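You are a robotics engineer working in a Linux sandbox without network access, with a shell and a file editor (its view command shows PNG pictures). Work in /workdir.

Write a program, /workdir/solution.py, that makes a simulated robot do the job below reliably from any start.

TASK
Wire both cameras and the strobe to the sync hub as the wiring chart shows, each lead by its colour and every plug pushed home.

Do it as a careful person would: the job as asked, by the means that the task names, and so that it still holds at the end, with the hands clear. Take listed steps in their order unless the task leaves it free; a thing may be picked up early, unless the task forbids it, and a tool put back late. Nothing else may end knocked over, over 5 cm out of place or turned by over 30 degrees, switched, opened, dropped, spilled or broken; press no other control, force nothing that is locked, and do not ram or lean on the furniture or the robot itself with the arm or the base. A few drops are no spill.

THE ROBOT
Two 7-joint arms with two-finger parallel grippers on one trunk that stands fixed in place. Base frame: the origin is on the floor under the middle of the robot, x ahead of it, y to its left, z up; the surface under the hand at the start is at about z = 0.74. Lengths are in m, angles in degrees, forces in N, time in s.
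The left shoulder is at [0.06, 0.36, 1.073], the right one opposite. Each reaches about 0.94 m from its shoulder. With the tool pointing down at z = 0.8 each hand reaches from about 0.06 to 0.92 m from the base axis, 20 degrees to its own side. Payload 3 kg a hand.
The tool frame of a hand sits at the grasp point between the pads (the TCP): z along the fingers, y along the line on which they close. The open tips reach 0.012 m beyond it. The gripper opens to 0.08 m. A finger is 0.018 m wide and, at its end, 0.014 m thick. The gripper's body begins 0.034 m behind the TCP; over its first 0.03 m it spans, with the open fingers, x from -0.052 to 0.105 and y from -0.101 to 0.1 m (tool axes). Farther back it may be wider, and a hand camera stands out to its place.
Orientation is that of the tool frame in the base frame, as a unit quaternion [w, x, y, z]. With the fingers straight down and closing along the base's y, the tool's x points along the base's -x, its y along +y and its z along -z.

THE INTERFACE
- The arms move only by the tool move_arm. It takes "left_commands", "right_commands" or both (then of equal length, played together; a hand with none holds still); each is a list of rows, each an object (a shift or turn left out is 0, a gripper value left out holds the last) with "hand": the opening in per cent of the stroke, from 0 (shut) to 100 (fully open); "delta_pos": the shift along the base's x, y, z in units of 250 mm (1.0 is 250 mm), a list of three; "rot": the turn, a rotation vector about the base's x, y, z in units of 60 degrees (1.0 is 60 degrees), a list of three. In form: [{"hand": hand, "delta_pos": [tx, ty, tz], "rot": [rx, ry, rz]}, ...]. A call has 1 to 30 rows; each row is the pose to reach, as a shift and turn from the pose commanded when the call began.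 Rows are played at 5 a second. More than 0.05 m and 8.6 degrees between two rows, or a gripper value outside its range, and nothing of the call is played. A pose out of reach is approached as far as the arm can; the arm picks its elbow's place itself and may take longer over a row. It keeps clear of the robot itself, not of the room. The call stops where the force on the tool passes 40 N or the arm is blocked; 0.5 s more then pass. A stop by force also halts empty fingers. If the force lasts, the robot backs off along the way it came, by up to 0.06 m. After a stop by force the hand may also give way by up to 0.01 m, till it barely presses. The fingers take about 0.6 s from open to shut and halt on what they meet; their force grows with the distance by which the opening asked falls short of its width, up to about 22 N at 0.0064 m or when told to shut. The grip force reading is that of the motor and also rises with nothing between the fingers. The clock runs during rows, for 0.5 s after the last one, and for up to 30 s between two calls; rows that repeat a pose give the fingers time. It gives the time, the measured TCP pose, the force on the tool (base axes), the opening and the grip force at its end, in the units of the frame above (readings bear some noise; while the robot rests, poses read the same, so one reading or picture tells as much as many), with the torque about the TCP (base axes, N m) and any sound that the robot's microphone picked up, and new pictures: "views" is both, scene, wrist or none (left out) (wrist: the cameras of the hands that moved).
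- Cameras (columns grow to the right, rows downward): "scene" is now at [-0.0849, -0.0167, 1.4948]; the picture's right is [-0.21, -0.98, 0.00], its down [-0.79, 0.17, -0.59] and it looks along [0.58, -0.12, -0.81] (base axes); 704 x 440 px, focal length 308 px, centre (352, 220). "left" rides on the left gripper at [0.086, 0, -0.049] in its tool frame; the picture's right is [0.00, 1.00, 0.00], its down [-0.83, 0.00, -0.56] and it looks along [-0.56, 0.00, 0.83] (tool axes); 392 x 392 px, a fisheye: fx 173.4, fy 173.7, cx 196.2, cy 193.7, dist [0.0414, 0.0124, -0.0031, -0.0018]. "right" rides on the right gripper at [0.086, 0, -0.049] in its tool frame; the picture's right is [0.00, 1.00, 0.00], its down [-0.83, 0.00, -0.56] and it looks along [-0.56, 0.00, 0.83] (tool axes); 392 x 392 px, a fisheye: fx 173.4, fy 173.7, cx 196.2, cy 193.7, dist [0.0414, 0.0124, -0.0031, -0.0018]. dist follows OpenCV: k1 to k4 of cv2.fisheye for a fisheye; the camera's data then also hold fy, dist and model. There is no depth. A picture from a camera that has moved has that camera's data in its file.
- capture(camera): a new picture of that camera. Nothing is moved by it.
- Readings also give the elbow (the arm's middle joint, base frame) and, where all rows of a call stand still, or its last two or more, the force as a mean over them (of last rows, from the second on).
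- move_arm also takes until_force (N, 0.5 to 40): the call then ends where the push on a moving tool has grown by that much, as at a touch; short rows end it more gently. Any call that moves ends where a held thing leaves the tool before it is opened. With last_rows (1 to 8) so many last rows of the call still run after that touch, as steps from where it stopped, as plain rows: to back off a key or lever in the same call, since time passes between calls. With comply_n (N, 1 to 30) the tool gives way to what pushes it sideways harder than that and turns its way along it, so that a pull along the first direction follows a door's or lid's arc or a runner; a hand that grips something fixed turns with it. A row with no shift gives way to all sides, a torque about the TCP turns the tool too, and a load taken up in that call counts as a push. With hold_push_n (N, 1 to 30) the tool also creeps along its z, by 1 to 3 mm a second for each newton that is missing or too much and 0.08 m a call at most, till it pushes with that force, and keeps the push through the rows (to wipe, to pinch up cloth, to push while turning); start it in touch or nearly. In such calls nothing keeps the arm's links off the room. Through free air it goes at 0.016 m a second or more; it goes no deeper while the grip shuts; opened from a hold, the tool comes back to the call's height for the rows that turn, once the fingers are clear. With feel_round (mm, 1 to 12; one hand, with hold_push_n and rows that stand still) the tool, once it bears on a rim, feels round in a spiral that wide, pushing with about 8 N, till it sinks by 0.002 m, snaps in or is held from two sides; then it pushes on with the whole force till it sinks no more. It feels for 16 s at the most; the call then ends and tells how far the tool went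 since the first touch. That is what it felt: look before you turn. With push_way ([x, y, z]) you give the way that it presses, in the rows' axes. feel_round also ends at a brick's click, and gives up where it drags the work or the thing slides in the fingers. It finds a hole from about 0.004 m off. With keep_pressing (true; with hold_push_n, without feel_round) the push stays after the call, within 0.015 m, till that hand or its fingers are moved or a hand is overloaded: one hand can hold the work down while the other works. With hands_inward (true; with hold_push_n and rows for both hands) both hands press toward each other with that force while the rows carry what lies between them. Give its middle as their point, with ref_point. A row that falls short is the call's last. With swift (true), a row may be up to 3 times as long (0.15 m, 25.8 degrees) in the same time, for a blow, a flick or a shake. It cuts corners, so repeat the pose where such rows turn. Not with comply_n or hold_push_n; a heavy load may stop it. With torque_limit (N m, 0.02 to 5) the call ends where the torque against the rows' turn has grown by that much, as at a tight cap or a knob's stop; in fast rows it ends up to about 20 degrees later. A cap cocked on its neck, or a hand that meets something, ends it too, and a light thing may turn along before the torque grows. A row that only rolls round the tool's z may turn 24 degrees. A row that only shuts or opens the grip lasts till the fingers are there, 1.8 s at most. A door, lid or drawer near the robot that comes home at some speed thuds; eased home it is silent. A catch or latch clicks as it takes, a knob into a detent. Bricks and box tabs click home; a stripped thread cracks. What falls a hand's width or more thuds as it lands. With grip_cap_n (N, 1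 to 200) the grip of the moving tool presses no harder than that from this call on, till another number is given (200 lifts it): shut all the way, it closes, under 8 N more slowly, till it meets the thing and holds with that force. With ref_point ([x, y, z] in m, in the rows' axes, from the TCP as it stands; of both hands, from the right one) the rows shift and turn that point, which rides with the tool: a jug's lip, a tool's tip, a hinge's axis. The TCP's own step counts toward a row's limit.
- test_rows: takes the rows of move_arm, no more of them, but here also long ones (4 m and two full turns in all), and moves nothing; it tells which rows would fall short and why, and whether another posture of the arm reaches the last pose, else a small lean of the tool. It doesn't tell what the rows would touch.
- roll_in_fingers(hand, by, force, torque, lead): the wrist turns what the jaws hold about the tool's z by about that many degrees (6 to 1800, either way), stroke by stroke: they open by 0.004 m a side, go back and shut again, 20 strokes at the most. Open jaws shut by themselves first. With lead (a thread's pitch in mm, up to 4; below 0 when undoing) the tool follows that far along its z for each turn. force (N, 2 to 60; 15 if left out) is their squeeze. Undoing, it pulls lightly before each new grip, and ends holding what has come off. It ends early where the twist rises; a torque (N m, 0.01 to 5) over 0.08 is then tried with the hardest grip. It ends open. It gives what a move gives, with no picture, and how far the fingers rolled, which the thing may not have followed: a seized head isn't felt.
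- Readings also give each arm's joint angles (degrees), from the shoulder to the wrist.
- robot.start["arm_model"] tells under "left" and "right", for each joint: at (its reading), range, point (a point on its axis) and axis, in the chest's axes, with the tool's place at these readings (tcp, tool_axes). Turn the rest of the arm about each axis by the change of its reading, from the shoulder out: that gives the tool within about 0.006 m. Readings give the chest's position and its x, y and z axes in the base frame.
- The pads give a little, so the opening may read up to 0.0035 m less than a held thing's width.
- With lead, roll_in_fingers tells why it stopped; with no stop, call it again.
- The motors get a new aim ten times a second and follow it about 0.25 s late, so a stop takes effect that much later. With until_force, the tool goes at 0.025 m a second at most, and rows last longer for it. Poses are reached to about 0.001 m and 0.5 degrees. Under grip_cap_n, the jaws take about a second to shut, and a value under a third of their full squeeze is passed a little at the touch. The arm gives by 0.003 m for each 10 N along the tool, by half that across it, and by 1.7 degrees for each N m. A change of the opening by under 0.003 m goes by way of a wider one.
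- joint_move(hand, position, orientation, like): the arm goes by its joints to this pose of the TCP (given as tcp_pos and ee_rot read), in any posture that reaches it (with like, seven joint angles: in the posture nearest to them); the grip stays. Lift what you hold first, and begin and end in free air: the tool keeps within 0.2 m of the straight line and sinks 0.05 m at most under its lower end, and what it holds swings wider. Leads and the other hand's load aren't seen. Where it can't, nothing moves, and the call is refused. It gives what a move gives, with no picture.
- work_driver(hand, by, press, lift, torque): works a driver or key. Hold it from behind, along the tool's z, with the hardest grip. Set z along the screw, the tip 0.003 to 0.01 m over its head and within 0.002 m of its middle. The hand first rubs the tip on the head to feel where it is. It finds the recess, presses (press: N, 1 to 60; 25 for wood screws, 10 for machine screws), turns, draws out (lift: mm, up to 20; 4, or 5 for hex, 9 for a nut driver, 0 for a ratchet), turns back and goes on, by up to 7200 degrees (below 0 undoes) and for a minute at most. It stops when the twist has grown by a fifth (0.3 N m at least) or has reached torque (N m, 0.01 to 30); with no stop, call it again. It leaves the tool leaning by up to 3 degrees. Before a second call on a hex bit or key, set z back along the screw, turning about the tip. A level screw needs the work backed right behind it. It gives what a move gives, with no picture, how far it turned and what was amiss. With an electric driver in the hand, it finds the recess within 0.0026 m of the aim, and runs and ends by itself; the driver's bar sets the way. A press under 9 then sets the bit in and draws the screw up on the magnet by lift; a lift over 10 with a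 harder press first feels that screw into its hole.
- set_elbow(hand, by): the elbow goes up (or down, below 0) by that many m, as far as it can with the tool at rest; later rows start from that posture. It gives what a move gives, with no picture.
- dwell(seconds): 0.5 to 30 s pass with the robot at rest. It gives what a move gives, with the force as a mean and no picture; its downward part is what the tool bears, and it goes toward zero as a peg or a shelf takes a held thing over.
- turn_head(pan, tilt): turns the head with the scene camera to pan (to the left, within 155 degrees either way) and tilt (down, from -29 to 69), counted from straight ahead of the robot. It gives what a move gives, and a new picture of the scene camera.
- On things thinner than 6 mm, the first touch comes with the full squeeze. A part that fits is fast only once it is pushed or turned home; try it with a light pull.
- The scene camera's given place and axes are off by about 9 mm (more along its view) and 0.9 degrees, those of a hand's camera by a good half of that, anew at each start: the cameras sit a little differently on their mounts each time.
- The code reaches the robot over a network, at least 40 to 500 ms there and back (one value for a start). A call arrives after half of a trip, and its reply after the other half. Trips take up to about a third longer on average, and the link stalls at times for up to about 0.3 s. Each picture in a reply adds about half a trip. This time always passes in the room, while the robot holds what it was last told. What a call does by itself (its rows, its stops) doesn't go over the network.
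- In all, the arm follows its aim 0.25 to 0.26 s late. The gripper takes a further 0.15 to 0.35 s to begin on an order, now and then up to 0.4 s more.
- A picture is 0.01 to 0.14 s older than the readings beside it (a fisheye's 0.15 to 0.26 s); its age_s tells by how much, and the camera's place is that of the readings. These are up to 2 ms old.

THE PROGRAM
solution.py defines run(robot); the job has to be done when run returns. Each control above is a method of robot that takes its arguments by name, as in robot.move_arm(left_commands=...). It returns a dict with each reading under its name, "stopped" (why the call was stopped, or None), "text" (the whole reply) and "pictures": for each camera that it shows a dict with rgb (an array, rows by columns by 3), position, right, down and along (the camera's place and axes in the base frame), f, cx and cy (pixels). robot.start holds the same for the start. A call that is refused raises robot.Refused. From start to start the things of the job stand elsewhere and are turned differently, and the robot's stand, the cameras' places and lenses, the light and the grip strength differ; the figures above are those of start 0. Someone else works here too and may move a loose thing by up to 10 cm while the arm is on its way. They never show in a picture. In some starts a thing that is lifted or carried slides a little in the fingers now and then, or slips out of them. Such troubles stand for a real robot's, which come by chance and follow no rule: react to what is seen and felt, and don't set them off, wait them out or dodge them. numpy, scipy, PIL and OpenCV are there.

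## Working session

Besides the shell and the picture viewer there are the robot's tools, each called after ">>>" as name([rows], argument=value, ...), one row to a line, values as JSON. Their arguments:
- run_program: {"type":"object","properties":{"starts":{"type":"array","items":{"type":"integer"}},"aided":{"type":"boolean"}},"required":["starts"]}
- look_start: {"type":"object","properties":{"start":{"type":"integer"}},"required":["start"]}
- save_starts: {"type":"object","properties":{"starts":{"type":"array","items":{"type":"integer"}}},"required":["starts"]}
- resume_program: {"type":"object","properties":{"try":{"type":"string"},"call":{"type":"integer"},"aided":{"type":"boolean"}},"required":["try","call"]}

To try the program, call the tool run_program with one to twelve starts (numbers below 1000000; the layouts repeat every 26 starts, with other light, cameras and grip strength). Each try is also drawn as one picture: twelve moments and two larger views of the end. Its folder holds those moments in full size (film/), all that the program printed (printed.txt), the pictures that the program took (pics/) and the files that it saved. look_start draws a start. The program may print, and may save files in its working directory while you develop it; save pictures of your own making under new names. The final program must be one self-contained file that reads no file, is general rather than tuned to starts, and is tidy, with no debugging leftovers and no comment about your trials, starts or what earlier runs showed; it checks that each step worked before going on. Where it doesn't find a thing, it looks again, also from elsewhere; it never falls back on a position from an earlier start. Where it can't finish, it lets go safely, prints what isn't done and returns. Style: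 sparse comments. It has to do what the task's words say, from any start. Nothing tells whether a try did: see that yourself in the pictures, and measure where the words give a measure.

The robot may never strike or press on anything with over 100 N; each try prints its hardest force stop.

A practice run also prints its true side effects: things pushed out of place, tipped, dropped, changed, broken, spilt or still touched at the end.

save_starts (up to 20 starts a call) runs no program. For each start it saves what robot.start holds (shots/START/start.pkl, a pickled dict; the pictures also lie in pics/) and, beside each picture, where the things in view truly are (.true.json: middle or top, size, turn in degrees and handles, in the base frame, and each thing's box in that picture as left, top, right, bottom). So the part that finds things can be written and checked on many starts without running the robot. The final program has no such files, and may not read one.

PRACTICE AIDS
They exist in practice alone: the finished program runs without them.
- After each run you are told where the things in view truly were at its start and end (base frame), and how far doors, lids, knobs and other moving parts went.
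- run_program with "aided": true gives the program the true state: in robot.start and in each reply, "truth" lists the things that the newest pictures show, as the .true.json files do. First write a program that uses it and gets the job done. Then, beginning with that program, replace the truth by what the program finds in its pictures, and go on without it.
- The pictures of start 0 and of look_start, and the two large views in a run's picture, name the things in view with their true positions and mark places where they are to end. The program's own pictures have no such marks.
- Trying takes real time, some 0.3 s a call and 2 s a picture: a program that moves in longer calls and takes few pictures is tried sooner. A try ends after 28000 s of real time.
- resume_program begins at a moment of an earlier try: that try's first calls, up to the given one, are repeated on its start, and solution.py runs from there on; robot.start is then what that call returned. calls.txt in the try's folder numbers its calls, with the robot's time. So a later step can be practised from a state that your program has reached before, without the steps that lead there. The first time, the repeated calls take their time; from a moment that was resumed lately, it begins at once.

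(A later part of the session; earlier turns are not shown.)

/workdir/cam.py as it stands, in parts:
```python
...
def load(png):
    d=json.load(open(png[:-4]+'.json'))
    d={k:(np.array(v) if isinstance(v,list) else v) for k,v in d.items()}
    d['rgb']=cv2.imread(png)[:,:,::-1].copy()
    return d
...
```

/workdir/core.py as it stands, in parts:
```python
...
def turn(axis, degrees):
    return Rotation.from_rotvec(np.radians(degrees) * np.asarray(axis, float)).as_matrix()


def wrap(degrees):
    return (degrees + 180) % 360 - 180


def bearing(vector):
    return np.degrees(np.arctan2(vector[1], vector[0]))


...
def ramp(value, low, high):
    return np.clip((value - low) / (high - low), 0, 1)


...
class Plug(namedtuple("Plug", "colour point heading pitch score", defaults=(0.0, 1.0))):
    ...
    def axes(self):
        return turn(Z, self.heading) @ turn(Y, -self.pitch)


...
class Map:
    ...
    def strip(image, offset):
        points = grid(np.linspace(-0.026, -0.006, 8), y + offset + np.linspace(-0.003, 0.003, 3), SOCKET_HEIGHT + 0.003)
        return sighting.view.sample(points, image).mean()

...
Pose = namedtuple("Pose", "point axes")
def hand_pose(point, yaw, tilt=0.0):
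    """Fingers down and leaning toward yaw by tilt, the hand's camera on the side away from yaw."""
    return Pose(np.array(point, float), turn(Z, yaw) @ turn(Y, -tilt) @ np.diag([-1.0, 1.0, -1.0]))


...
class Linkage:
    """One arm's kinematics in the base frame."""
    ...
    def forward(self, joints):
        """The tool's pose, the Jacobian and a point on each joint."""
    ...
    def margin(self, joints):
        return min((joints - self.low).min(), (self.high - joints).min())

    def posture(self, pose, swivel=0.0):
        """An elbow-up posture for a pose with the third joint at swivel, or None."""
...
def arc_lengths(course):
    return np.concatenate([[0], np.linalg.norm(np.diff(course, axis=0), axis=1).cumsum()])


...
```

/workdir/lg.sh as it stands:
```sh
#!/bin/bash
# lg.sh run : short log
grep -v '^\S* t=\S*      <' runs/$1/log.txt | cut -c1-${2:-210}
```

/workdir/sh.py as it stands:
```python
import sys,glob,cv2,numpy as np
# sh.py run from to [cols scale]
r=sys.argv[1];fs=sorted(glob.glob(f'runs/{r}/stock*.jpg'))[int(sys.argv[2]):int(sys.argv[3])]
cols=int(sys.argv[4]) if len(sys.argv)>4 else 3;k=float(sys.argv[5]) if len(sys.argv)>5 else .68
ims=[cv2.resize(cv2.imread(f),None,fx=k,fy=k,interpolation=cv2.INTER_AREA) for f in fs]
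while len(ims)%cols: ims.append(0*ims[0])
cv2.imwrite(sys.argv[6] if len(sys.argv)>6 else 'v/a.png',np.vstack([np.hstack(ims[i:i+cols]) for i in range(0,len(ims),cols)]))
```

View /workdir/v/a.png

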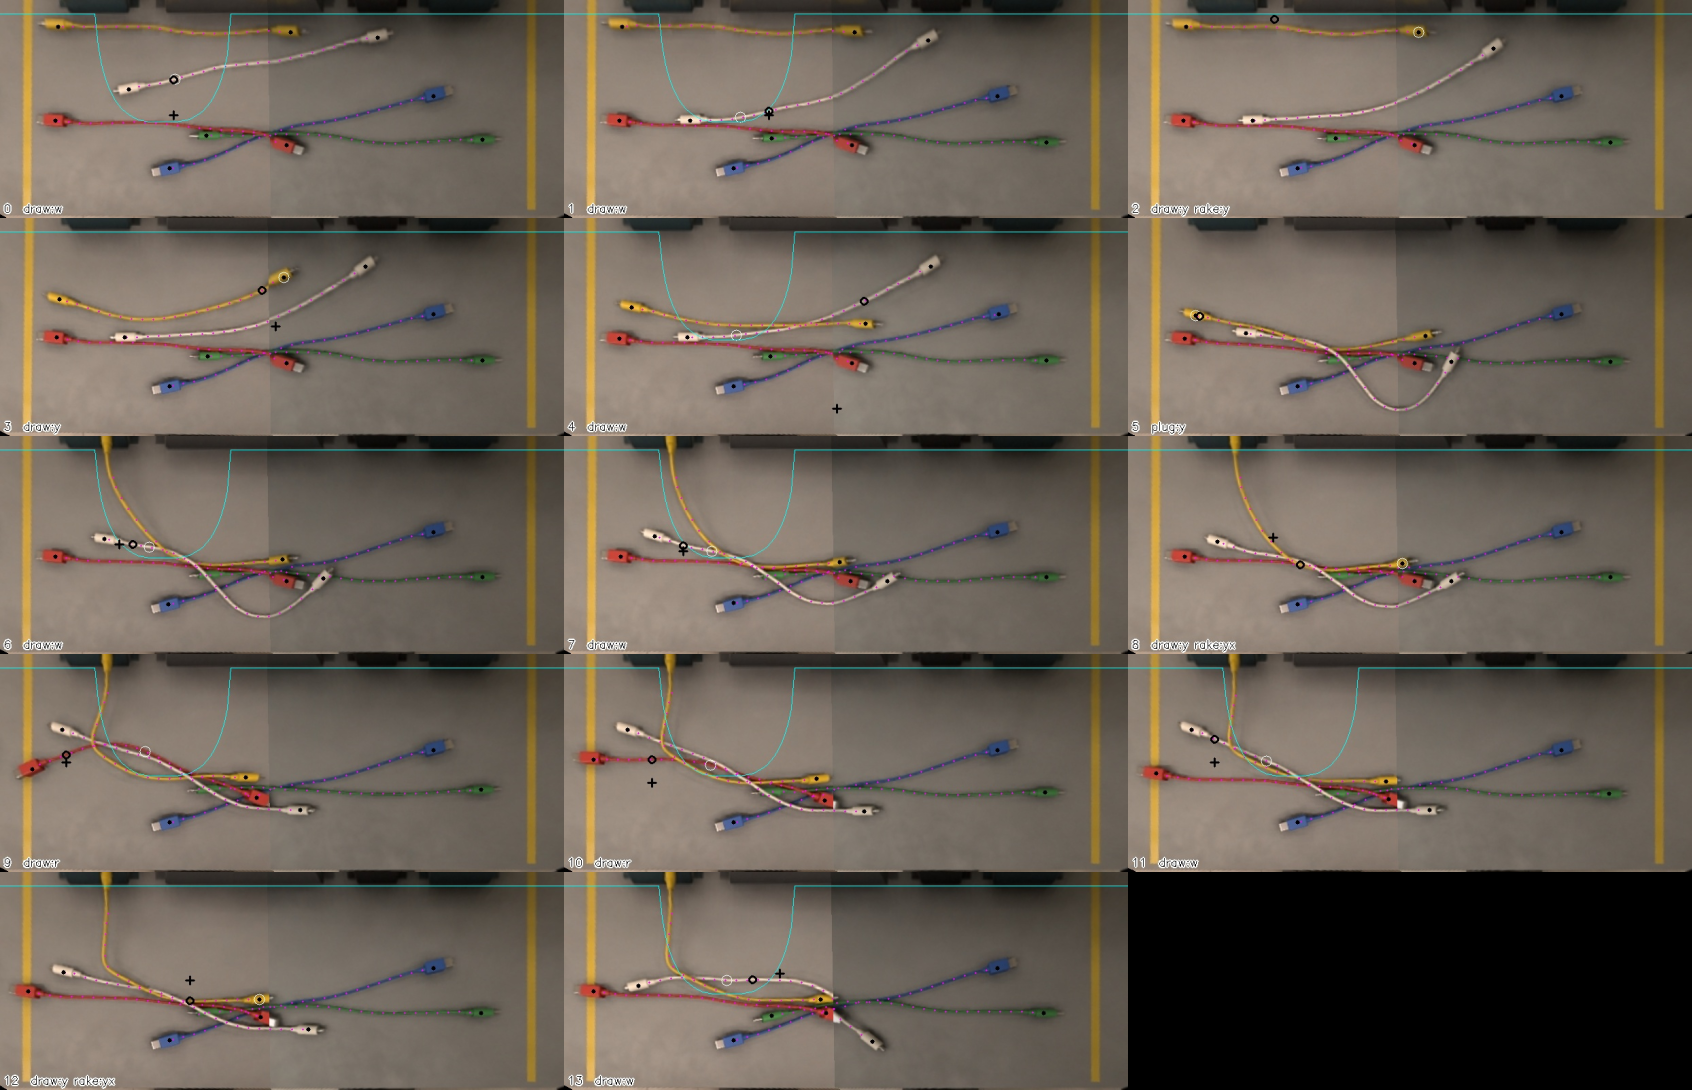

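View /workdir/v/b.png

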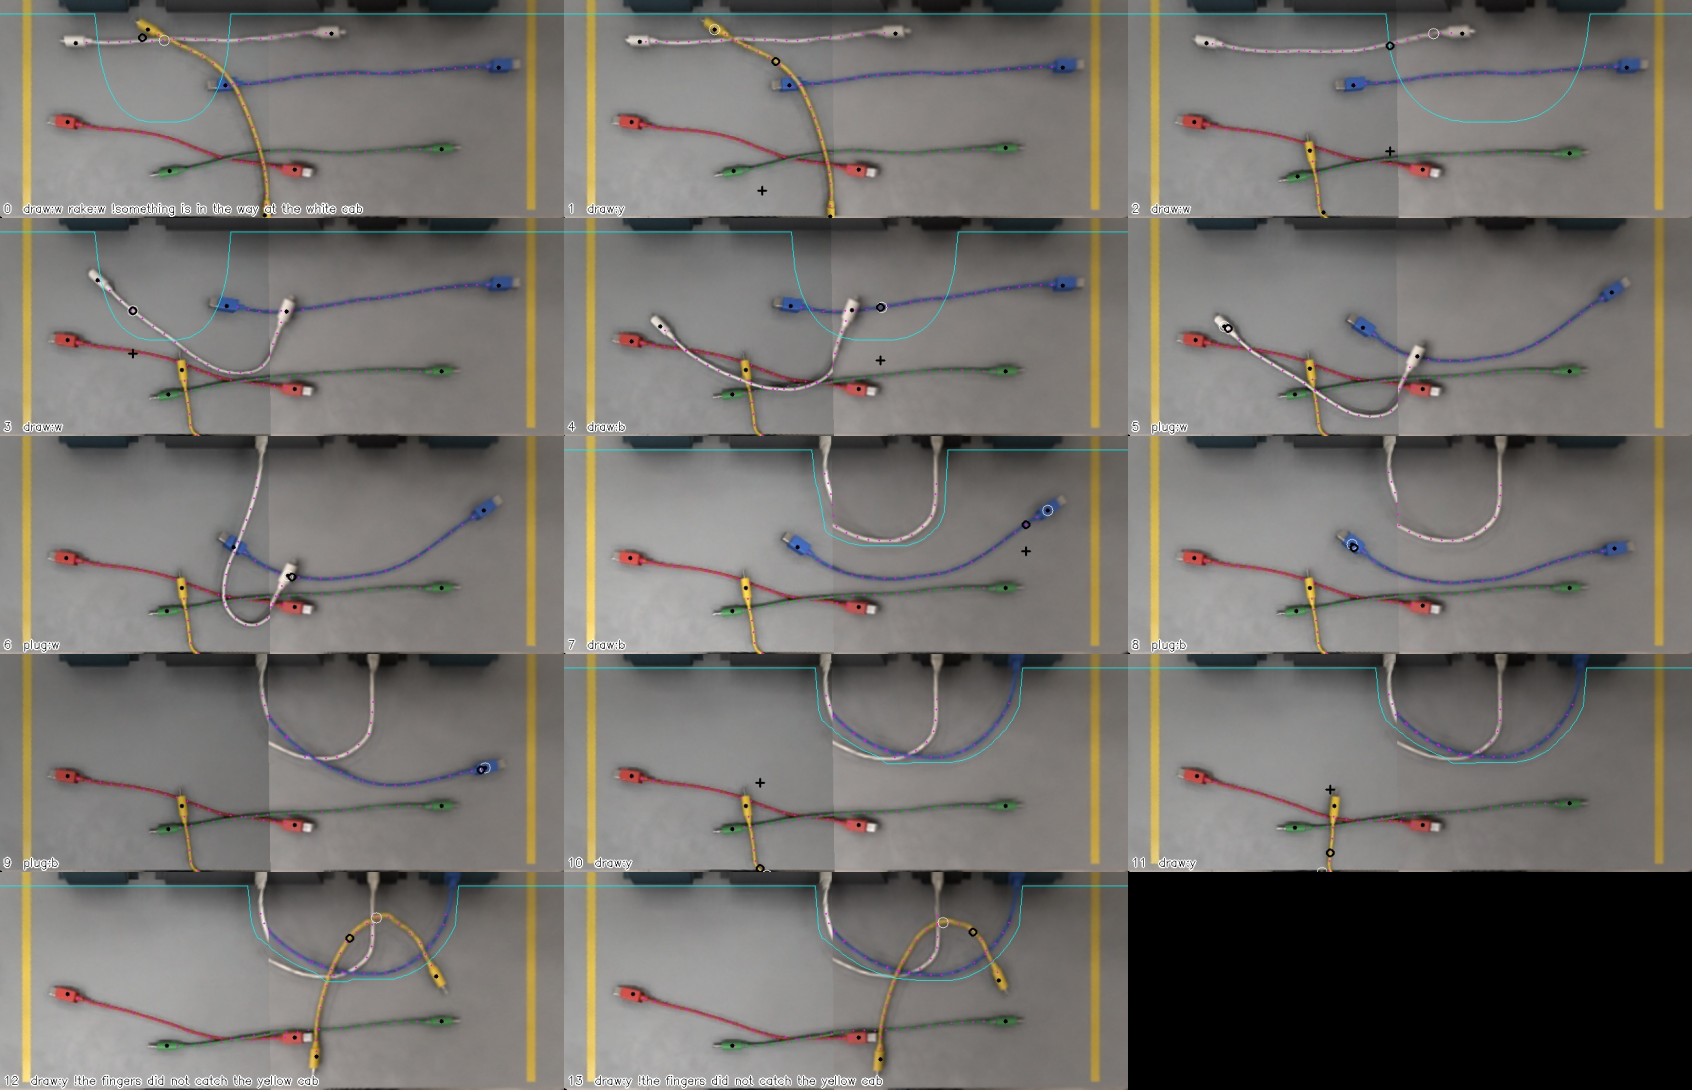

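View /workdir/v/c.png

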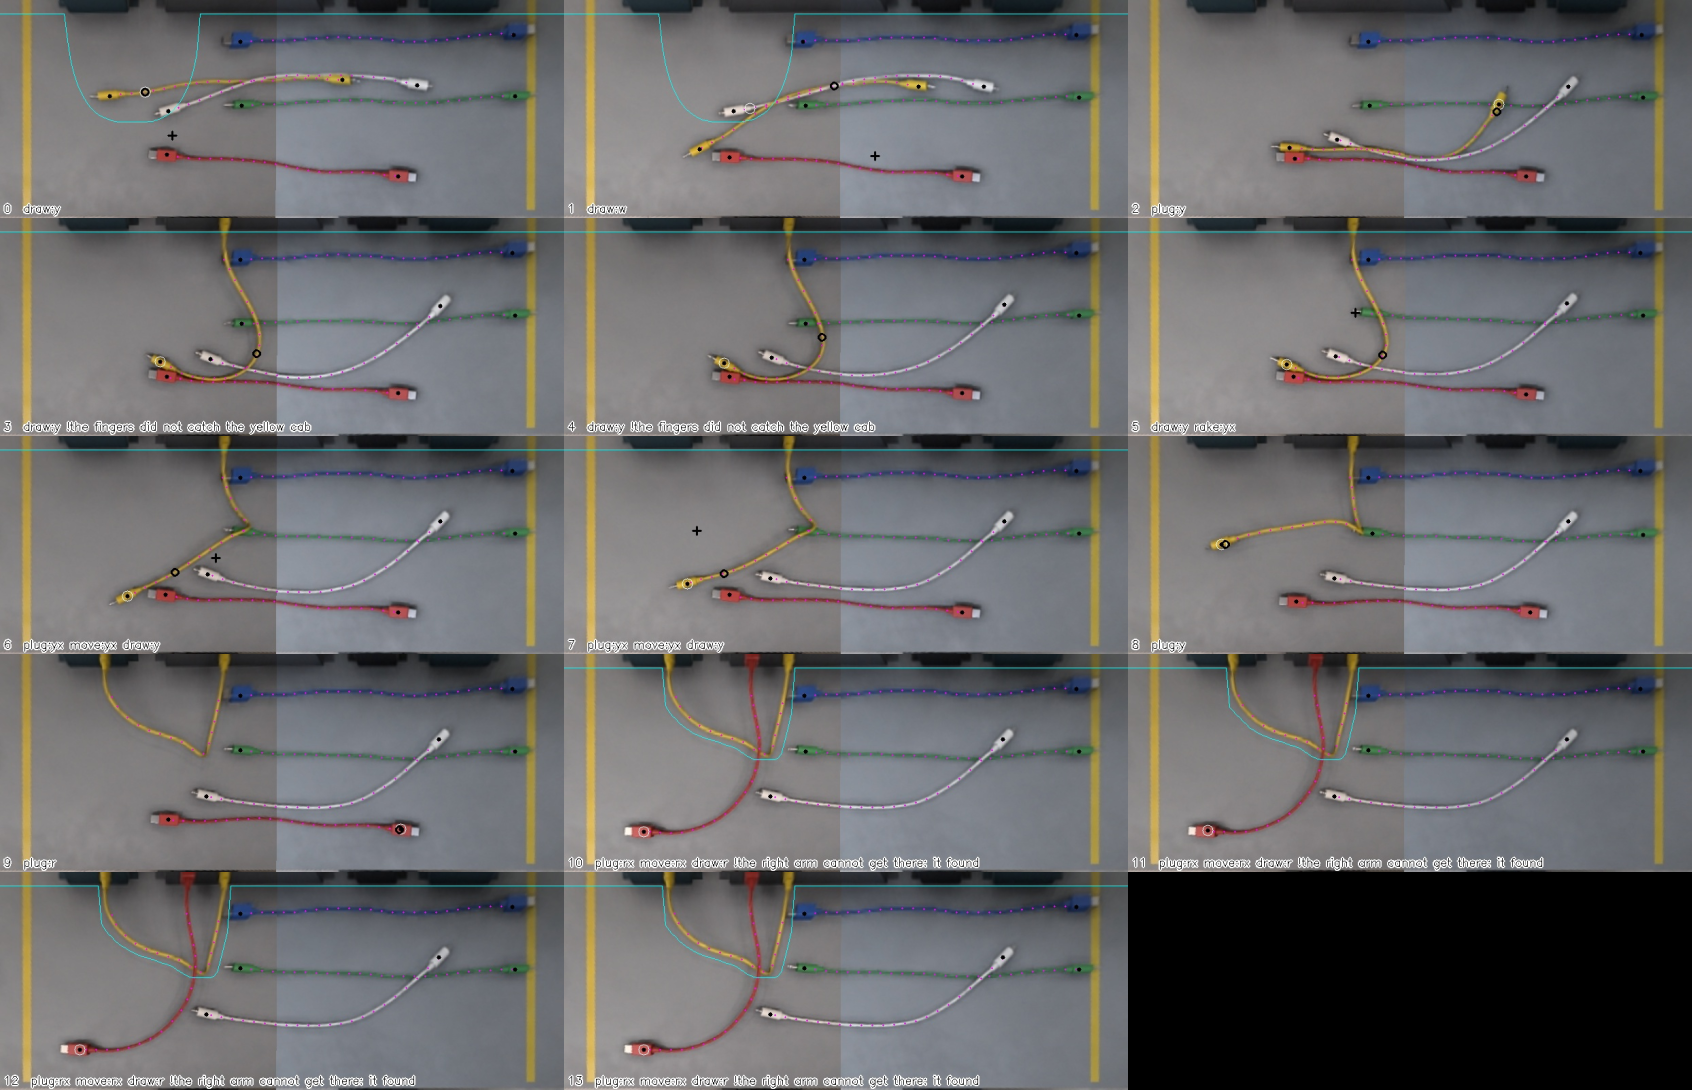

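```bash
cd /workdir && cat > t18.py <<'E'
from core import *
st=pickle.load(open('shots/7/start.pkl','rb'))
L=Linkage(st,'left')
print(L.points.round(3))
for x in (0.32,0.29,0.26,0.23):
  for z in (0.756,0.9):
    out=[]
    for sw in (-110,-90,-70,-50,-25,0,25,50,70,90,110):
        j=L.posture(hand_pose([x,.36,z],-90),sw)
        out.append('   -' if j is None else f'{L.margin(j):4.0f}')
    print(x,z,*out)
for sw in (-90,-70,-50,50,70,90):
    j=L.posture(hand_pose([.28,.36,.756],-90),sw)
    if j is not None: print(sw,j.round(),L.forward(j)[2][[3,5]].round(2).tolist())
E
python t18.py
cat > t19.py <<'E'
from core import *
import glob
D=[]
for f in sorted(glob.glob('runs/02*/courses.pkl')):
    C,A=pickle.load(open(f,'rb'))
    for k,a in enumerate(A[:-1]):
        names=[x[0] for x in a]
        if names[-3:]==['draw_out','down','lay'] or names[-3:]==['rake','down','lay']:
            col=a[-3][1];p0,p1=Pose(*a[-2][1]),Pose(*a[-1][1]);c0,c1=C[k][col],C[k+1][col]
            if min(len(c0),len(c1))<100 or c0[:,0].max()>-0.012 or c1[:,0].max()>-.012: continue
            i=np.linalg.norm(c0-p0.point,axis=1).argmin();al=bearing(c0[min(i+4,len(c0)-1)]-c0[max(i-4,0)])
            spin=wrap(2*(bearing(p1.axes[:,0])-al))/2
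            if np.linalg.norm(c1[0,1]-c0[0,1])>np.linalg.norm(c1[-1,1]-c0[0,1]): c1=c1[::-1]
            D.append((f[5:-12],k,c0,c1,i,(p1.point-p0.point)*[1,1,0],spin))
print(len(D))
def pred(c,i,shift,spin,near,far,keep=True):
    arc=arc_lengths(c);fo=ramp(np.abs(arc-arc[i]),far,near)[:,None]
    m=c+fo*(c[i]+shift+(c-c[i])@turn(Z,spin).T-c)
    if keep:
        s=np.diff(m,axis=0);s*=(np.diff(arc)/(np.linalg.norm(s,axis=1)+1e-9))[:,None]
        m=np.vstack([np.zeros(3),s.cumsum(0)]);m+=c[i]+shift-m[i]
    return m
def err(*a,**k):
    E=[]
    for n,kk,c0,c1,i,sh,spin in D:
        m=pred(c0,i,sh,spin,*a,**k);E+=[np.linalg.norm(m[e]-c1[e]) for e in (0,-1)]
    return np.array(E)
if __name__=='__main__':
  for keep in (0,1):
    for near in (0.0,.03,.06,.09):
        print(keep,near,[f'{1000*err(near,far,keep).mean():.1f}' for far in (.12,.15,.18,.21,.25,.3)])
  print('still',np.mean([np.linalg.norm(c0[e]-c1[e]) for _,_,c0,c1,*_ in D for e in (0,-1)]))
E
python t19.py
```

```text
[[0.06  0.36  1.073]
 [0.06  0.36  1.073]
 [0.052 0.36  1.389]
 [0.134 0.35  1.391]
 [0.51  0.303 1.287]
 [0.51  0.303 1.287]
 [0.598 0.293 1.18 ]]
0.32 0.756    -    -    -   10    1   -2    1   10    -    -    -
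0.32 0.9   -1    -   -1   -3   -6   -7   -6   -3   -1    -   -1
0.29 0.756    -    -    -    1   -5   -6   -5    1    -    -    -
0.29 0.9 -109    -   -6   -8  -11  -12  -11   -8   -6    - -109
0.26 0.756    -    -    -   -5   -9  -10   -9   -5    -    -    -
0.26 0.9  -12    -  -12  -14  -16  -17  -16  -14  -12    -  -12
0.23 0.756    -    -    -  -10  -13  -13  -13  -10    -    -    -
0.23 0.9  -18    -  -19  -21  -23  -23  -23  -21  -19    -  -19
-50 [ 38.  27. -50. 175. -58. -24. -43.] [[0.25, 0.29, 1.33], [0.22, 0.42, 0.96]]
50 [ -38.   27.   50.  175.   58.  -24. -137.] [[0.25, 0.43, 1.33], [0.22, 0.3, 0.96]]
47
0 0.0 ['26.0', '23.5', '21.7', '20.7', '20.4', '20.2']
0 0.03 ['22.2', '20.2', '19.0', '18.5', '19.0', '19.5']
0 0.06 ['19.6', '18.4', '17.7', '17.9', '18.9', '19.8']
0 0.09 ['19.1', '18.3', '18.2', '18.6', '19.8', '20.7']
1 0.0 ['22.1', '20.0', '18.8', '18.4', '18.4', '19.4']
1 0.03 ['19.8', '17.9', '16.9', '16.7', '17.2', '18.8']
1 0.06 ['20.8', '18.7', '17.7', '17.5', '17.8', '19.4']
1 0.09 ['26.3', '22.0', '20.1', '19.6', '19.7', '20.9']
still 0.03936529654088553
```

```bash
cd /workdir && grep -h -i "joint_move" runs/020_start7/calls.txt | tail -4 | cut -c1-330; python - <<'E'
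import glob,re,ast
rows=[]
for f in glob.glob('/workdir/runs/0[12]*/calls.txt'):
    for l in open(f):
        if 'joint_move' in l:
            rows.append((f.split('/')[-2],l.strip()))
print(len(rows)); print(rows[5][1][:400])
E
python - <<'E'
from core import *
st=pickle.load(open('shots/7/start.pkl','rb'))
L=Linkage(st,'right')
for sw in (-50,50):
    j=L.posture(hand_pose([.3,-.36,.756],90),sw);print(sw,j.round(),L.forward(j)[2][[3,5]].round(2).tolist())
E
python sh.py 020_start12 0 14 3 .6 v/a.png; python sh.py 020_start17 0 14 3 .6 v/b.png
```

```text
210 603.9 s joint_move
211 606.4 s joint_move
214 617.6 s joint_move
215 620.8 s joint_move
1550
30 45.2 s joint_move
-50 [ 37.  27. -50. 170. -68. -22. -33.] [[0.25, -0.3, 1.33], [0.25, -0.43, 0.96]]
50 [ -37.   27.   50.  170.   68.  -22. -147.] [[0.25, -0.42, 1.33], [0.25, -0.29, 0.96]]
```

View /workdir/v/b.png

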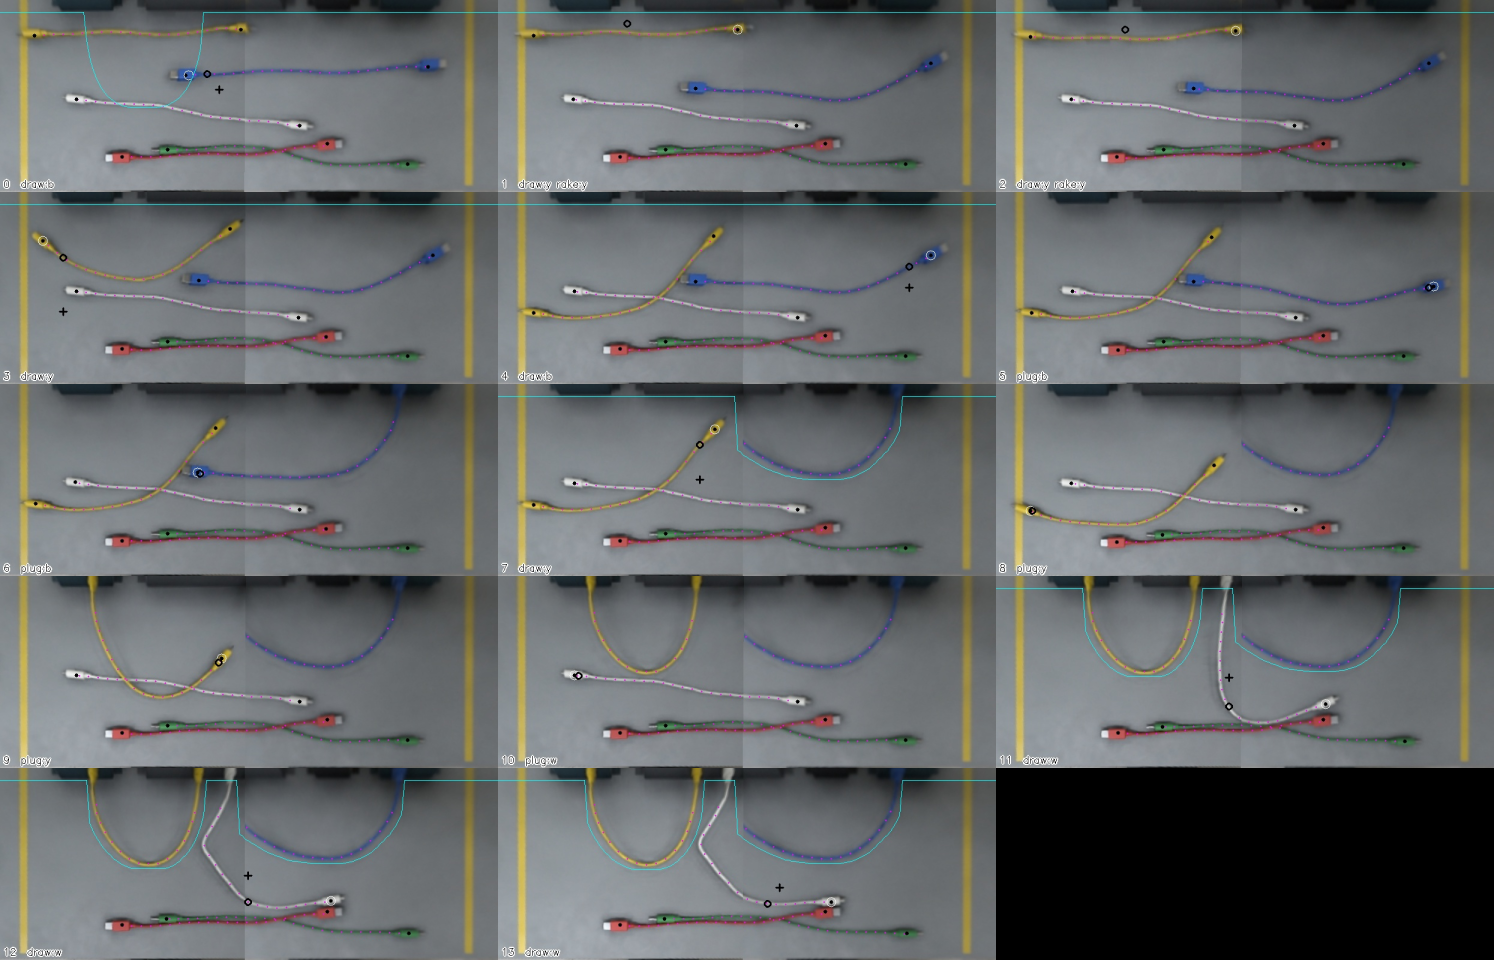

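View /workdir/runs/020_start7/film.png

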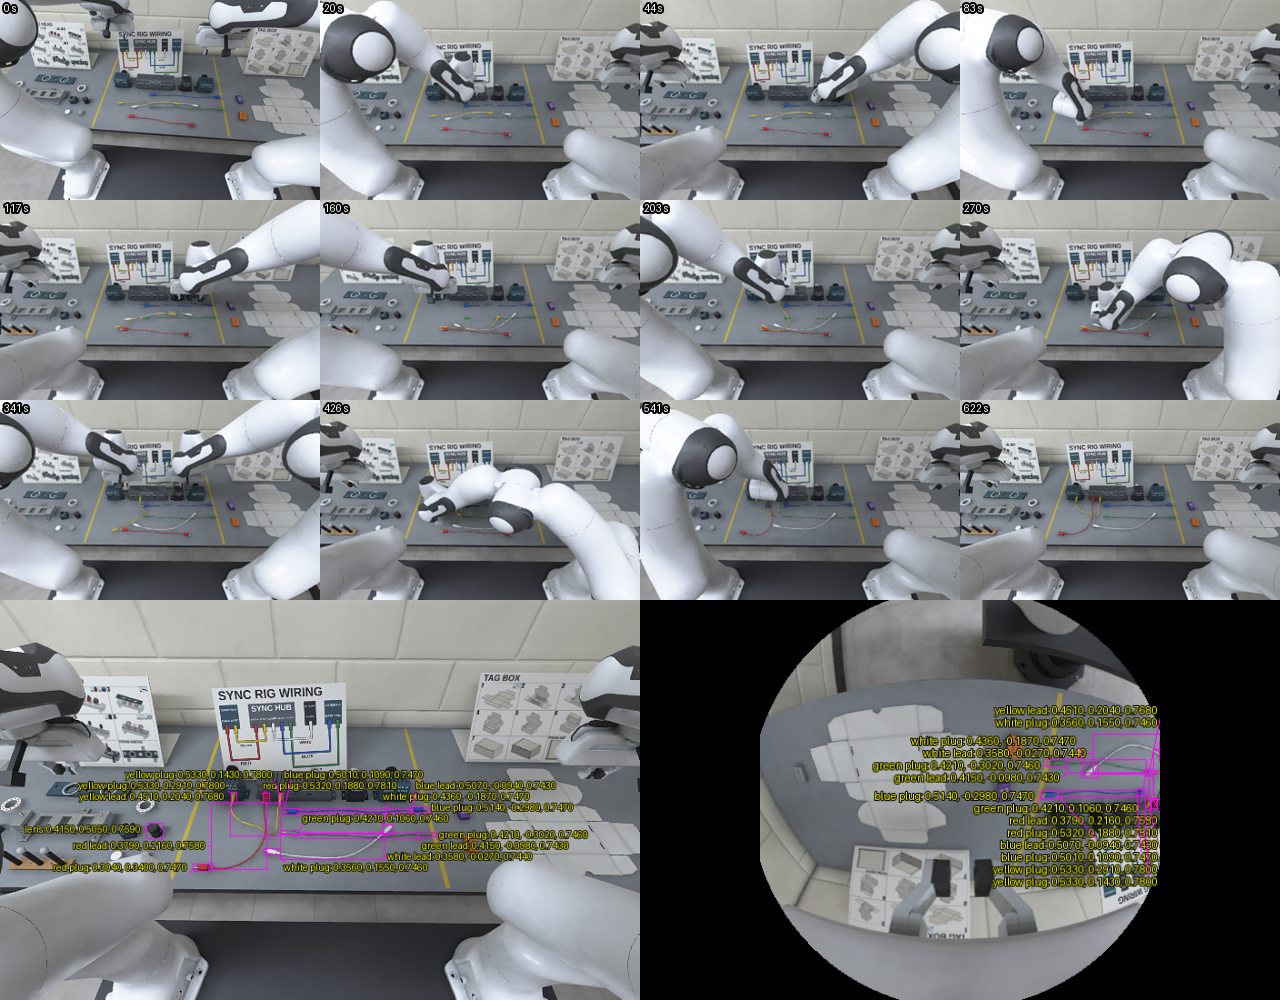

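```bash
cd /workdir && for s in 17 3 18 22 12 24 7 5; do ./lg.sh 020_start$s 150 | grep -A1 '] rake' | grep down; done; cat >> t19.py <<'E'
  def pred(c,i,shift,spin,s0,p,keep=True):
    arc=arc_lengths(c);fo=np.clip(1-.05*(np.abs(arc-arc[i])/s0)**p/(np.linalg.norm(shift)+1e-6),0,1)[:,None]
    m=c+fo*(c[i]+shift+(c-c[i])@turn(Z,spin).T-c)
    s=np.diff(m,axis=0);s*=(np.diff(arc)/(np.linalg.norm(s,axis=1)+1e-9))[:,None]
    m=np.vstack([np.zeros(3),s.cumsum(0)]);m+=c[i]+shift-m[i]
    return m
  for p in (1,1.5,2,3):
    print(p,[f'{1000*err(s0,p).mean():.1f}/{1000*np.median(err(s0,p)):.1f}' for s0 in (.08,.1,.12,.14,.16,.2)])
E
python t19.py | tail -4
```

```text
[51 t=113]   down right P([-0.0198  0.144   0.014 ] yaw-0) open 0.0 off [0.7 0.7 0.4]
[63 t=142]   down right P([-0.0294  0.144   0.014 ] yaw-0) open 0.0 off [-0.6 -0.3  0.4]
[66 t=143]   down right P([-0.0085  0.144   0.014 ] yaw-0) open 0.0 off [ 2.  -1.4  0.3]
[51 t=120]   down right P([-0.0217  0.144   0.014 ] yaw-0) open 0.0 off [-0.5  1.7  0.4]
[64 t=153]   down right P([-0.0273  0.144   0.014 ] yaw-0) open 0.0001 off [-0.3 -2.   0.3]
[37 t=74]   TROUBLE set_down something is in the way at the white cable right 0.0001 P([-0.0372  0.1498  0.0221] yaw0) F [0.1 0.7 1.1] [46.1 62.8 -6.2
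1 ['22.4/19.7', '20.7/18.4', '20.3/14.8', '20.7/15.0', '21.2/14.3', '23.0/13.8']
1.5 ['21.5/17.9', '19.4/14.7', '17.6/11.9', '17.0/11.0', '17.9/10.6', '20.9/10.7']
2 ['20.6/17.2', '19.0/15.0', '17.0/11.3', '16.1/10.2', '16.7/10.1', '20.5/12.7']
3 ['20.7/12.5', '18.6/12.2', '17.8/11.1', '17.1/10.2', '17.8/11.2', '20.8/12.6']
```

```bash
cd /workdir && wc -l src/*.py && cat src/a_base.py src/b_rig.py
```

```text
  145 src/a_base.py
  111 src/b_rig.py
  295 src/c_leads.py
  200 src/d_arms.py
  100 src/e_hand.py
  177 src/f_layout.py
  396 src/g_job.py
 1424 total
"""Wire two cameras and a strobe to the sync hub.

All planning is done in the rig frame: origin on the bench below the hub's LAMP socket,
x into the devices' common face, y to the left, z up. A plug's heading is the direction
of its tip about z, so 0 degrees points into a socket.
"""
from collections import namedtuple
from contextlib import suppress
from functools import lru_cache
from itertools import product

import cv2
import numpy as np
from scipy import ndimage, sparse
from scipy.optimize import least_squares, minimize
from scipy.spatial import KDTree
from scipy.spatial.distance import cdist
from scipy.spatial.transform import Rotation

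SIDES = {"left": 1, "right": -1}
X, Y, Z = np.eye(3)

STEP_LIMIT = 70
STROKE = 0.08
FINGER_PLAY = 0.007
SHOULDER = (0.06, 0.36)
LOOKOUTS = {"left": 0.13, "right": -0.23}

BENCH_HEIGHT = 0.74
BENCH_EDGE = -0.297
SOCKET_HEIGHT = 0.04
DEVICE_HEIGHT = 0.085
DEVICE_DEPTH = 0.062
DEVICES = [(0.172, 0.258), (-0.116, 0.116), (-0.224, -0.166), (-0.358, -0.272)]

# The y of the two sockets that a lead joins, the left one first.
LINKS = {"data A": (0.237, 0.09), "sync A": (0.193, 0.045), "lamp": (0.0, -0.195),
         "data B": (-0.045, -0.293), "sync B": (-0.09, -0.337)}

# A lead's hue (degrees) and saturation; its plug's width, height, opening when gripped and metal tip; its length.
Lead = namedtuple("Lead", "hue saturation width height grip tip length")
LEADS = {
    "red": Lead(1, 0.65, 0.016, 0.014, 0.0153, 0.012, 0.3),
    "blue": Lead(221, 0.7, 0.016, 0.014, 0.0153, 0.012, 0.355),
    "yellow": Lead(48, 0.68, 0.012, 0.012, 0.0107, 0.013, 0.29),
    "green": Lead(127, 0.48, 0.012, 0.012, 0.0107, 0.013, 0.36),
    "white": Lead(None, 0, 0.013, 0.013, 0.0116, 0.009, 0.33),
}
PLUG_BODY = 0.029
PLUG_RELIEF = 0.01
CABLE = 0.004
LOOP_DEPTH = 0.16

# Lettering on the faces: word, y, z, width, height (mm).
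WORDS = [
    ("CAMERA", 221.4, 75.9, 60.2, 10.0), ("DATA", 236.8, 60.1, 27.7, 7.9), ("SYNC", 193.0, 60.2, 28.6, 7.9),
    ("SYNC", 17.3, 76.0, 38.0, 10.1), ("HUB", -21.1, 76.0, 28.5, 10.0), ("DATA", 94.4, 60.3, 25.3, 7.2),
    ("SYNC", 49.6, 60.3, 25.4, 7.0), ("LAMP", -0.6, 60.3, 30.1, 8.0), ("DATA", -40.5, 60.3, 25.3, 7.2),
    ("SYNC", -85.3, 60.3, 25.4, 7.0), ("STROBE", -195.1, 76.2, 48.8, 8.3), ("POWER", -194.9, 60.3, 34.7, 6.9),
    ("CAMERA", -308.4, 75.9, 60.0, 10.0), ("DATA", -293.1, 60.1, 27.7, 7.9), ("SYNC", -336.9, 60.2, 28.6, 7.9),
]


class Trouble(Exception):
    """A step did not work out."""


class Unfeasible(Exception):
    """A step cannot be planned; nothing has moved."""


def turn(axis, degrees):
    return Rotation.from_rotvec(np.radians(degrees) * np.asarray(axis, float)).as_matrix()


def wrap(degrees):
    return (degrees + 180) % 360 - 180


def bearing(vector):
    return np.degrees(np.arctan2(vector[1], vector[0]))


def direction(heading):
    return np.array([np.cos(np.radians(heading)), np.sin(np.radians(heading)), 0.0])


def grid(xs, ys, z=0.0):
    return np.dstack([*np.meshgrid(xs, ys, indexing="ij"), np.full((len(xs), len(ys)), z)])


def ramp(value, low, high):
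    return np.clip((value - low) / (high - low), 0, 1)


def blur(image, sigma):
    return cv2.GaussianBlur(image.astype(np.float32), (0, 0), sigma)


class Frame:
    """The rig's place in the robot's base frame."""

    def __init__(self, x=0.0, y=0.0, z=0.0, yaw=0.0):
        self.values = np.array([x, y, z, yaw])
        self.origin = self.values[:3]
        self.axes = turn(Z, yaw)

    def point(self, base_point):
        return (np.asarray(base_point) - self.origin) @ self.axes


class View:
    """A picture with its camera in a given frame; mount is the camera's shift (m) and turn (degrees)."""

    def __init__(self, picture, frame, mount=np.zeros(6)):
        self.picture = picture
        axes = np.column_stack([picture["right"], picture["down"], picture["along"]])
        axes = frame.axes.T @ Rotation.from_matrix(axes).as_matrix()
        self.position = frame.point(picture["position"]) + axes @ mount[:3]
        self.axes = axes @ Rotation.from_rotvec(np.radians(mount[3:])).as_matrix()

    def project(self, points):
        p = self.picture
        local = (np.asarray(points) - self.position) @ self.axes
        if "dist" in p:
            radius = np.hypot(local[..., 0], local[..., 1]) + 1e-12
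            angle = np.arctan2(radius, local[..., 2])
            bent = np.minimum(angle, 1.3) ** 2
            scale = angle * np.polyval([*p["dist"][::-1], 1], bent) / radius
        else:
            scale = 1 / np.maximum(local[..., 2], 1e-6)
        return local[..., :2] * scale[..., None] * [p["f"], p.get("fy", p["f"])] + [p["cx"], p["cy"]]

    def sees(self, points):
        """Whether points lie in a hand camera's field, short of the fingers."""
        sight = (points - self.position) @ self.axes
        return (sight[..., 2] > 0.48 * np.linalg.norm(sight, axis=-1)) & (sight[..., 1] < 0.29 * sight[..., 2])

    def sample(self, points, image=None):
        """The picture, or an image of its size, at a grid of points."""
        image = self.picture["rgb"] if image is None else image
        pixels = self.project(points).astype(np.float32)
        return cv2.remap(image.astype(np.float32), pixels[..., 0], pixels[..., 1], cv2.INTER_LINEAR)


# Finding the rig

def face_grid(y, z, half_width, half_height, step):
    """Points on the devices' face, as the robot sees them, centred on (y, z)."""
    columns, rows = round(half_width / step), round(half_height / step)
    across, down = np.meshgrid(np.arange(-columns, columns + 1), np.arange(-rows, rows + 1))
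    return np.dstack([0 * across, y - across * step, z - down * step])


def draw_word(word, grid):
    text, y, z, width, height = word
    canvas = np.zeros((200, 800), np.uint8)
    cv2.putText(canvas, text, (50, 140), cv2.FONT_HERSHEY_SIMPLEX, 4, 255, 14, cv2.LINE_AA)
    left, top, w, h = cv2.boundingRect(canvas)
    columns = left + (w - 1) / 2 + (y - 1000 * grid[..., 1]) / width * w
    rows = top + (h - 1) / 2 + (z - 1000 * grid[..., 2]) / height * h
    return cv2.remap(blur(canvas, 7), columns.astype(np.float32), rows.astype(np.float32), cv2.INTER_LINEAR)


def locate_rig(picture):
    """Search a wide view for the two teal cameras and the dark strobe. Gives the best frame and its match."""
    rgb = picture["rgb"].astype(np.float32) + 12
    level = np.log(rgb)
    view = View(picture, Frame(z=BENCH_HEIGHT))
    bench = np.dstack([*np.meshgrid(np.linspace(0.4, 0.65, 30), np.linspace(-0.3, 0.3, 60)), np.zeros((60, 30))])
    level -= np.median(view.sample(bench, level), axis=(0, 1))
    red, green, blue = level.transpose(2, 0, 1)
    teal = np.clip((np.minimum(green, blue) - red - 0.5 * np.abs(green - blue)) / 0.2, 0, 1)
    dark = np.clip(-level.mean(axis=2) / 0.7, 0, 1)
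    maps = blur(np.dstack([teal, dark]), 1)

    def outline(low, high, out):
        """Points just inside (out < 0) or outside a box's outline as seen from the front and above."""
        ys = np.linspace(low + 0.012, high - 0.012, 5)
        ends = [[0, y, z] for y in (low - out, high + out) for z in (0.012, 0.03)] if out < 0 else []
        ends += [[0, y, 0.004] for y in (low - out, high + out)] if out > 0 else []
        return ends + [[0, y, -out] for y in ys] + [[DEVICE_DEPTH + out, y, DEVICE_HEIGHT] for y in ys[[0, -1]]]

    parts = [(DEVICES[0], 0, 1), (DEVICES[3], 0, 1), (DEVICES[2], 1, 0.5)]
    probes = [(np.array(outline(*box, out)), channel, weight * -np.sign(out))
              for box, channel, weight in parts for out in (-0.008, 0.01)]

    def search(xs, ys, yaws):
        origins = np.stack([*np.meshgrid(xs, ys), np.zeros((len(ys), len(xs)))], -1).reshape(-1, 1, 3)
        scores = np.array([sum(weight * view.sample(origins + points @ turn(Z, yaw).T, maps)[..., channel].mean(axis=1)
                               for points, channel, weight in probes) for yaw in yaws])
        best_yaw, best_origin = np.unravel_index(scores.argmax(), scores.shape)
        return *origins[best_origin, 0, :2], yaws[best_yaw], scores.max() / 2.5

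    x, y, yaw, _ = search(np.arange(0.38, 0.88, 0.008), np.arange(-0.4, 0.45, 0.008), np.arange(-15, 16, 2.5))
    near = np.linspace(-1, 1, 13)
    x, y, yaw, match = search(x + 0.012 * near, y + 0.012 * near, yaw + 3 * near)
    return Frame(x, y, BENCH_HEIGHT, yaw), match


def find_word(view, word, margin):
    """The pixel at which a word's middle shows, or None."""
    _, y, z, width, height = word
    middle = np.array([0, y, z]) / 1000
    sight = middle - view.position
    if sight[0] <= 0 or sight @ sight / sight[0] > 0.36:
        return None
    step, half_width, half_height = 0.0005, width / 2000 + 0.001, height / 2000 + 0.0025
    pattern = draw_word(word, face_grid(*middle[1:], half_width, half_height, step))
    seen = view.sample(face_grid(*middle[1:], half_width + margin, half_height + margin, step)).mean(axis=2)
    match = cv2.matchTemplate(seen, pattern, cv2.TM_CCOEFF_NORMED)
    row, column = np.unravel_index(match.argmax(), match.shape)
    if match.max() < 0.7 or row in (0, match.shape[0] - 1) or column in (0, match.shape[1] - 1):
        return None

    def peak(line, at):
        a, b, c = line[at - 1:at + 2]
        return (at - (len(line) - 1) / 2 + (a - c) / (2 * (a + c - 2 * b) - 1e-9)) * step

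    return view.project(middle - [0, peak(match[row], column), peak(match[:, column], row)])


def calibrate(pictures, frame):
    """Fit the rig's frame and both hand cameras' mounts to the lettering in (side, picture) pairs."""
    def unpack(values):
        return Frame(*values[:4]), {"left": values[4:10], "right": values[10:]}

    def misses(values):
        frame, mounts = unpack(values)
        pixels = [(View(picture, frame, mounts[side]).project(places) - seen).ravel()
                  for side, picture, places, seen in found]
        return np.concatenate([*pixels, (values - start) / spread * 0.2])

    def read_words(frame, mounts, margin, pictures):
        found = []
        for side, picture in pictures:
            view = View(picture, frame, mounts[side])
            hits = [(word, find_word(view, word, margin)) for word in WORDS]
            hits = [([0, word[1] / 1000, word[2] / 1000], pixel) for word, pixel in hits if pixel is not None]
            if hits:
                found.append((side, picture, *map(np.array, zip(*hits))))
        return found

    def count(found, sides=SIDES):
        return sum(len(places) for side, _, places, _ in found if side in sides)

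    guesses = [np.concatenate([frame.values + [shift, 0, 0, 0], np.zeros(12)]) for shift in (0, -0.012, 0.012)]
    start = values = max(guesses, key=lambda guess: count(read_words(*unpack(guess), 0.022, pictures[::3])))
    spread = np.array([0.05, 0.05, 0.0003, 5] + 2 * [0.005, 0.005, 0.005, 0.6, 0.6, 0.6])
    for margin, slack in ((0.022, 1.5), (0.008, 0.5), (0.002, 0.25)):
        found = read_words(*unpack(values), margin, pictures)
        fit = least_squares(misses, values, x_scale=spread, loss="cauchy", f_scale=slack)
        values = fit.x
    if min(count(found, [side]) for side in SIDES) < 12 or np.median(np.abs(fit.fun)) > 0.5:
        raise Trouble("the devices' lettering is not seen well enough")
    return unpack(values)
```

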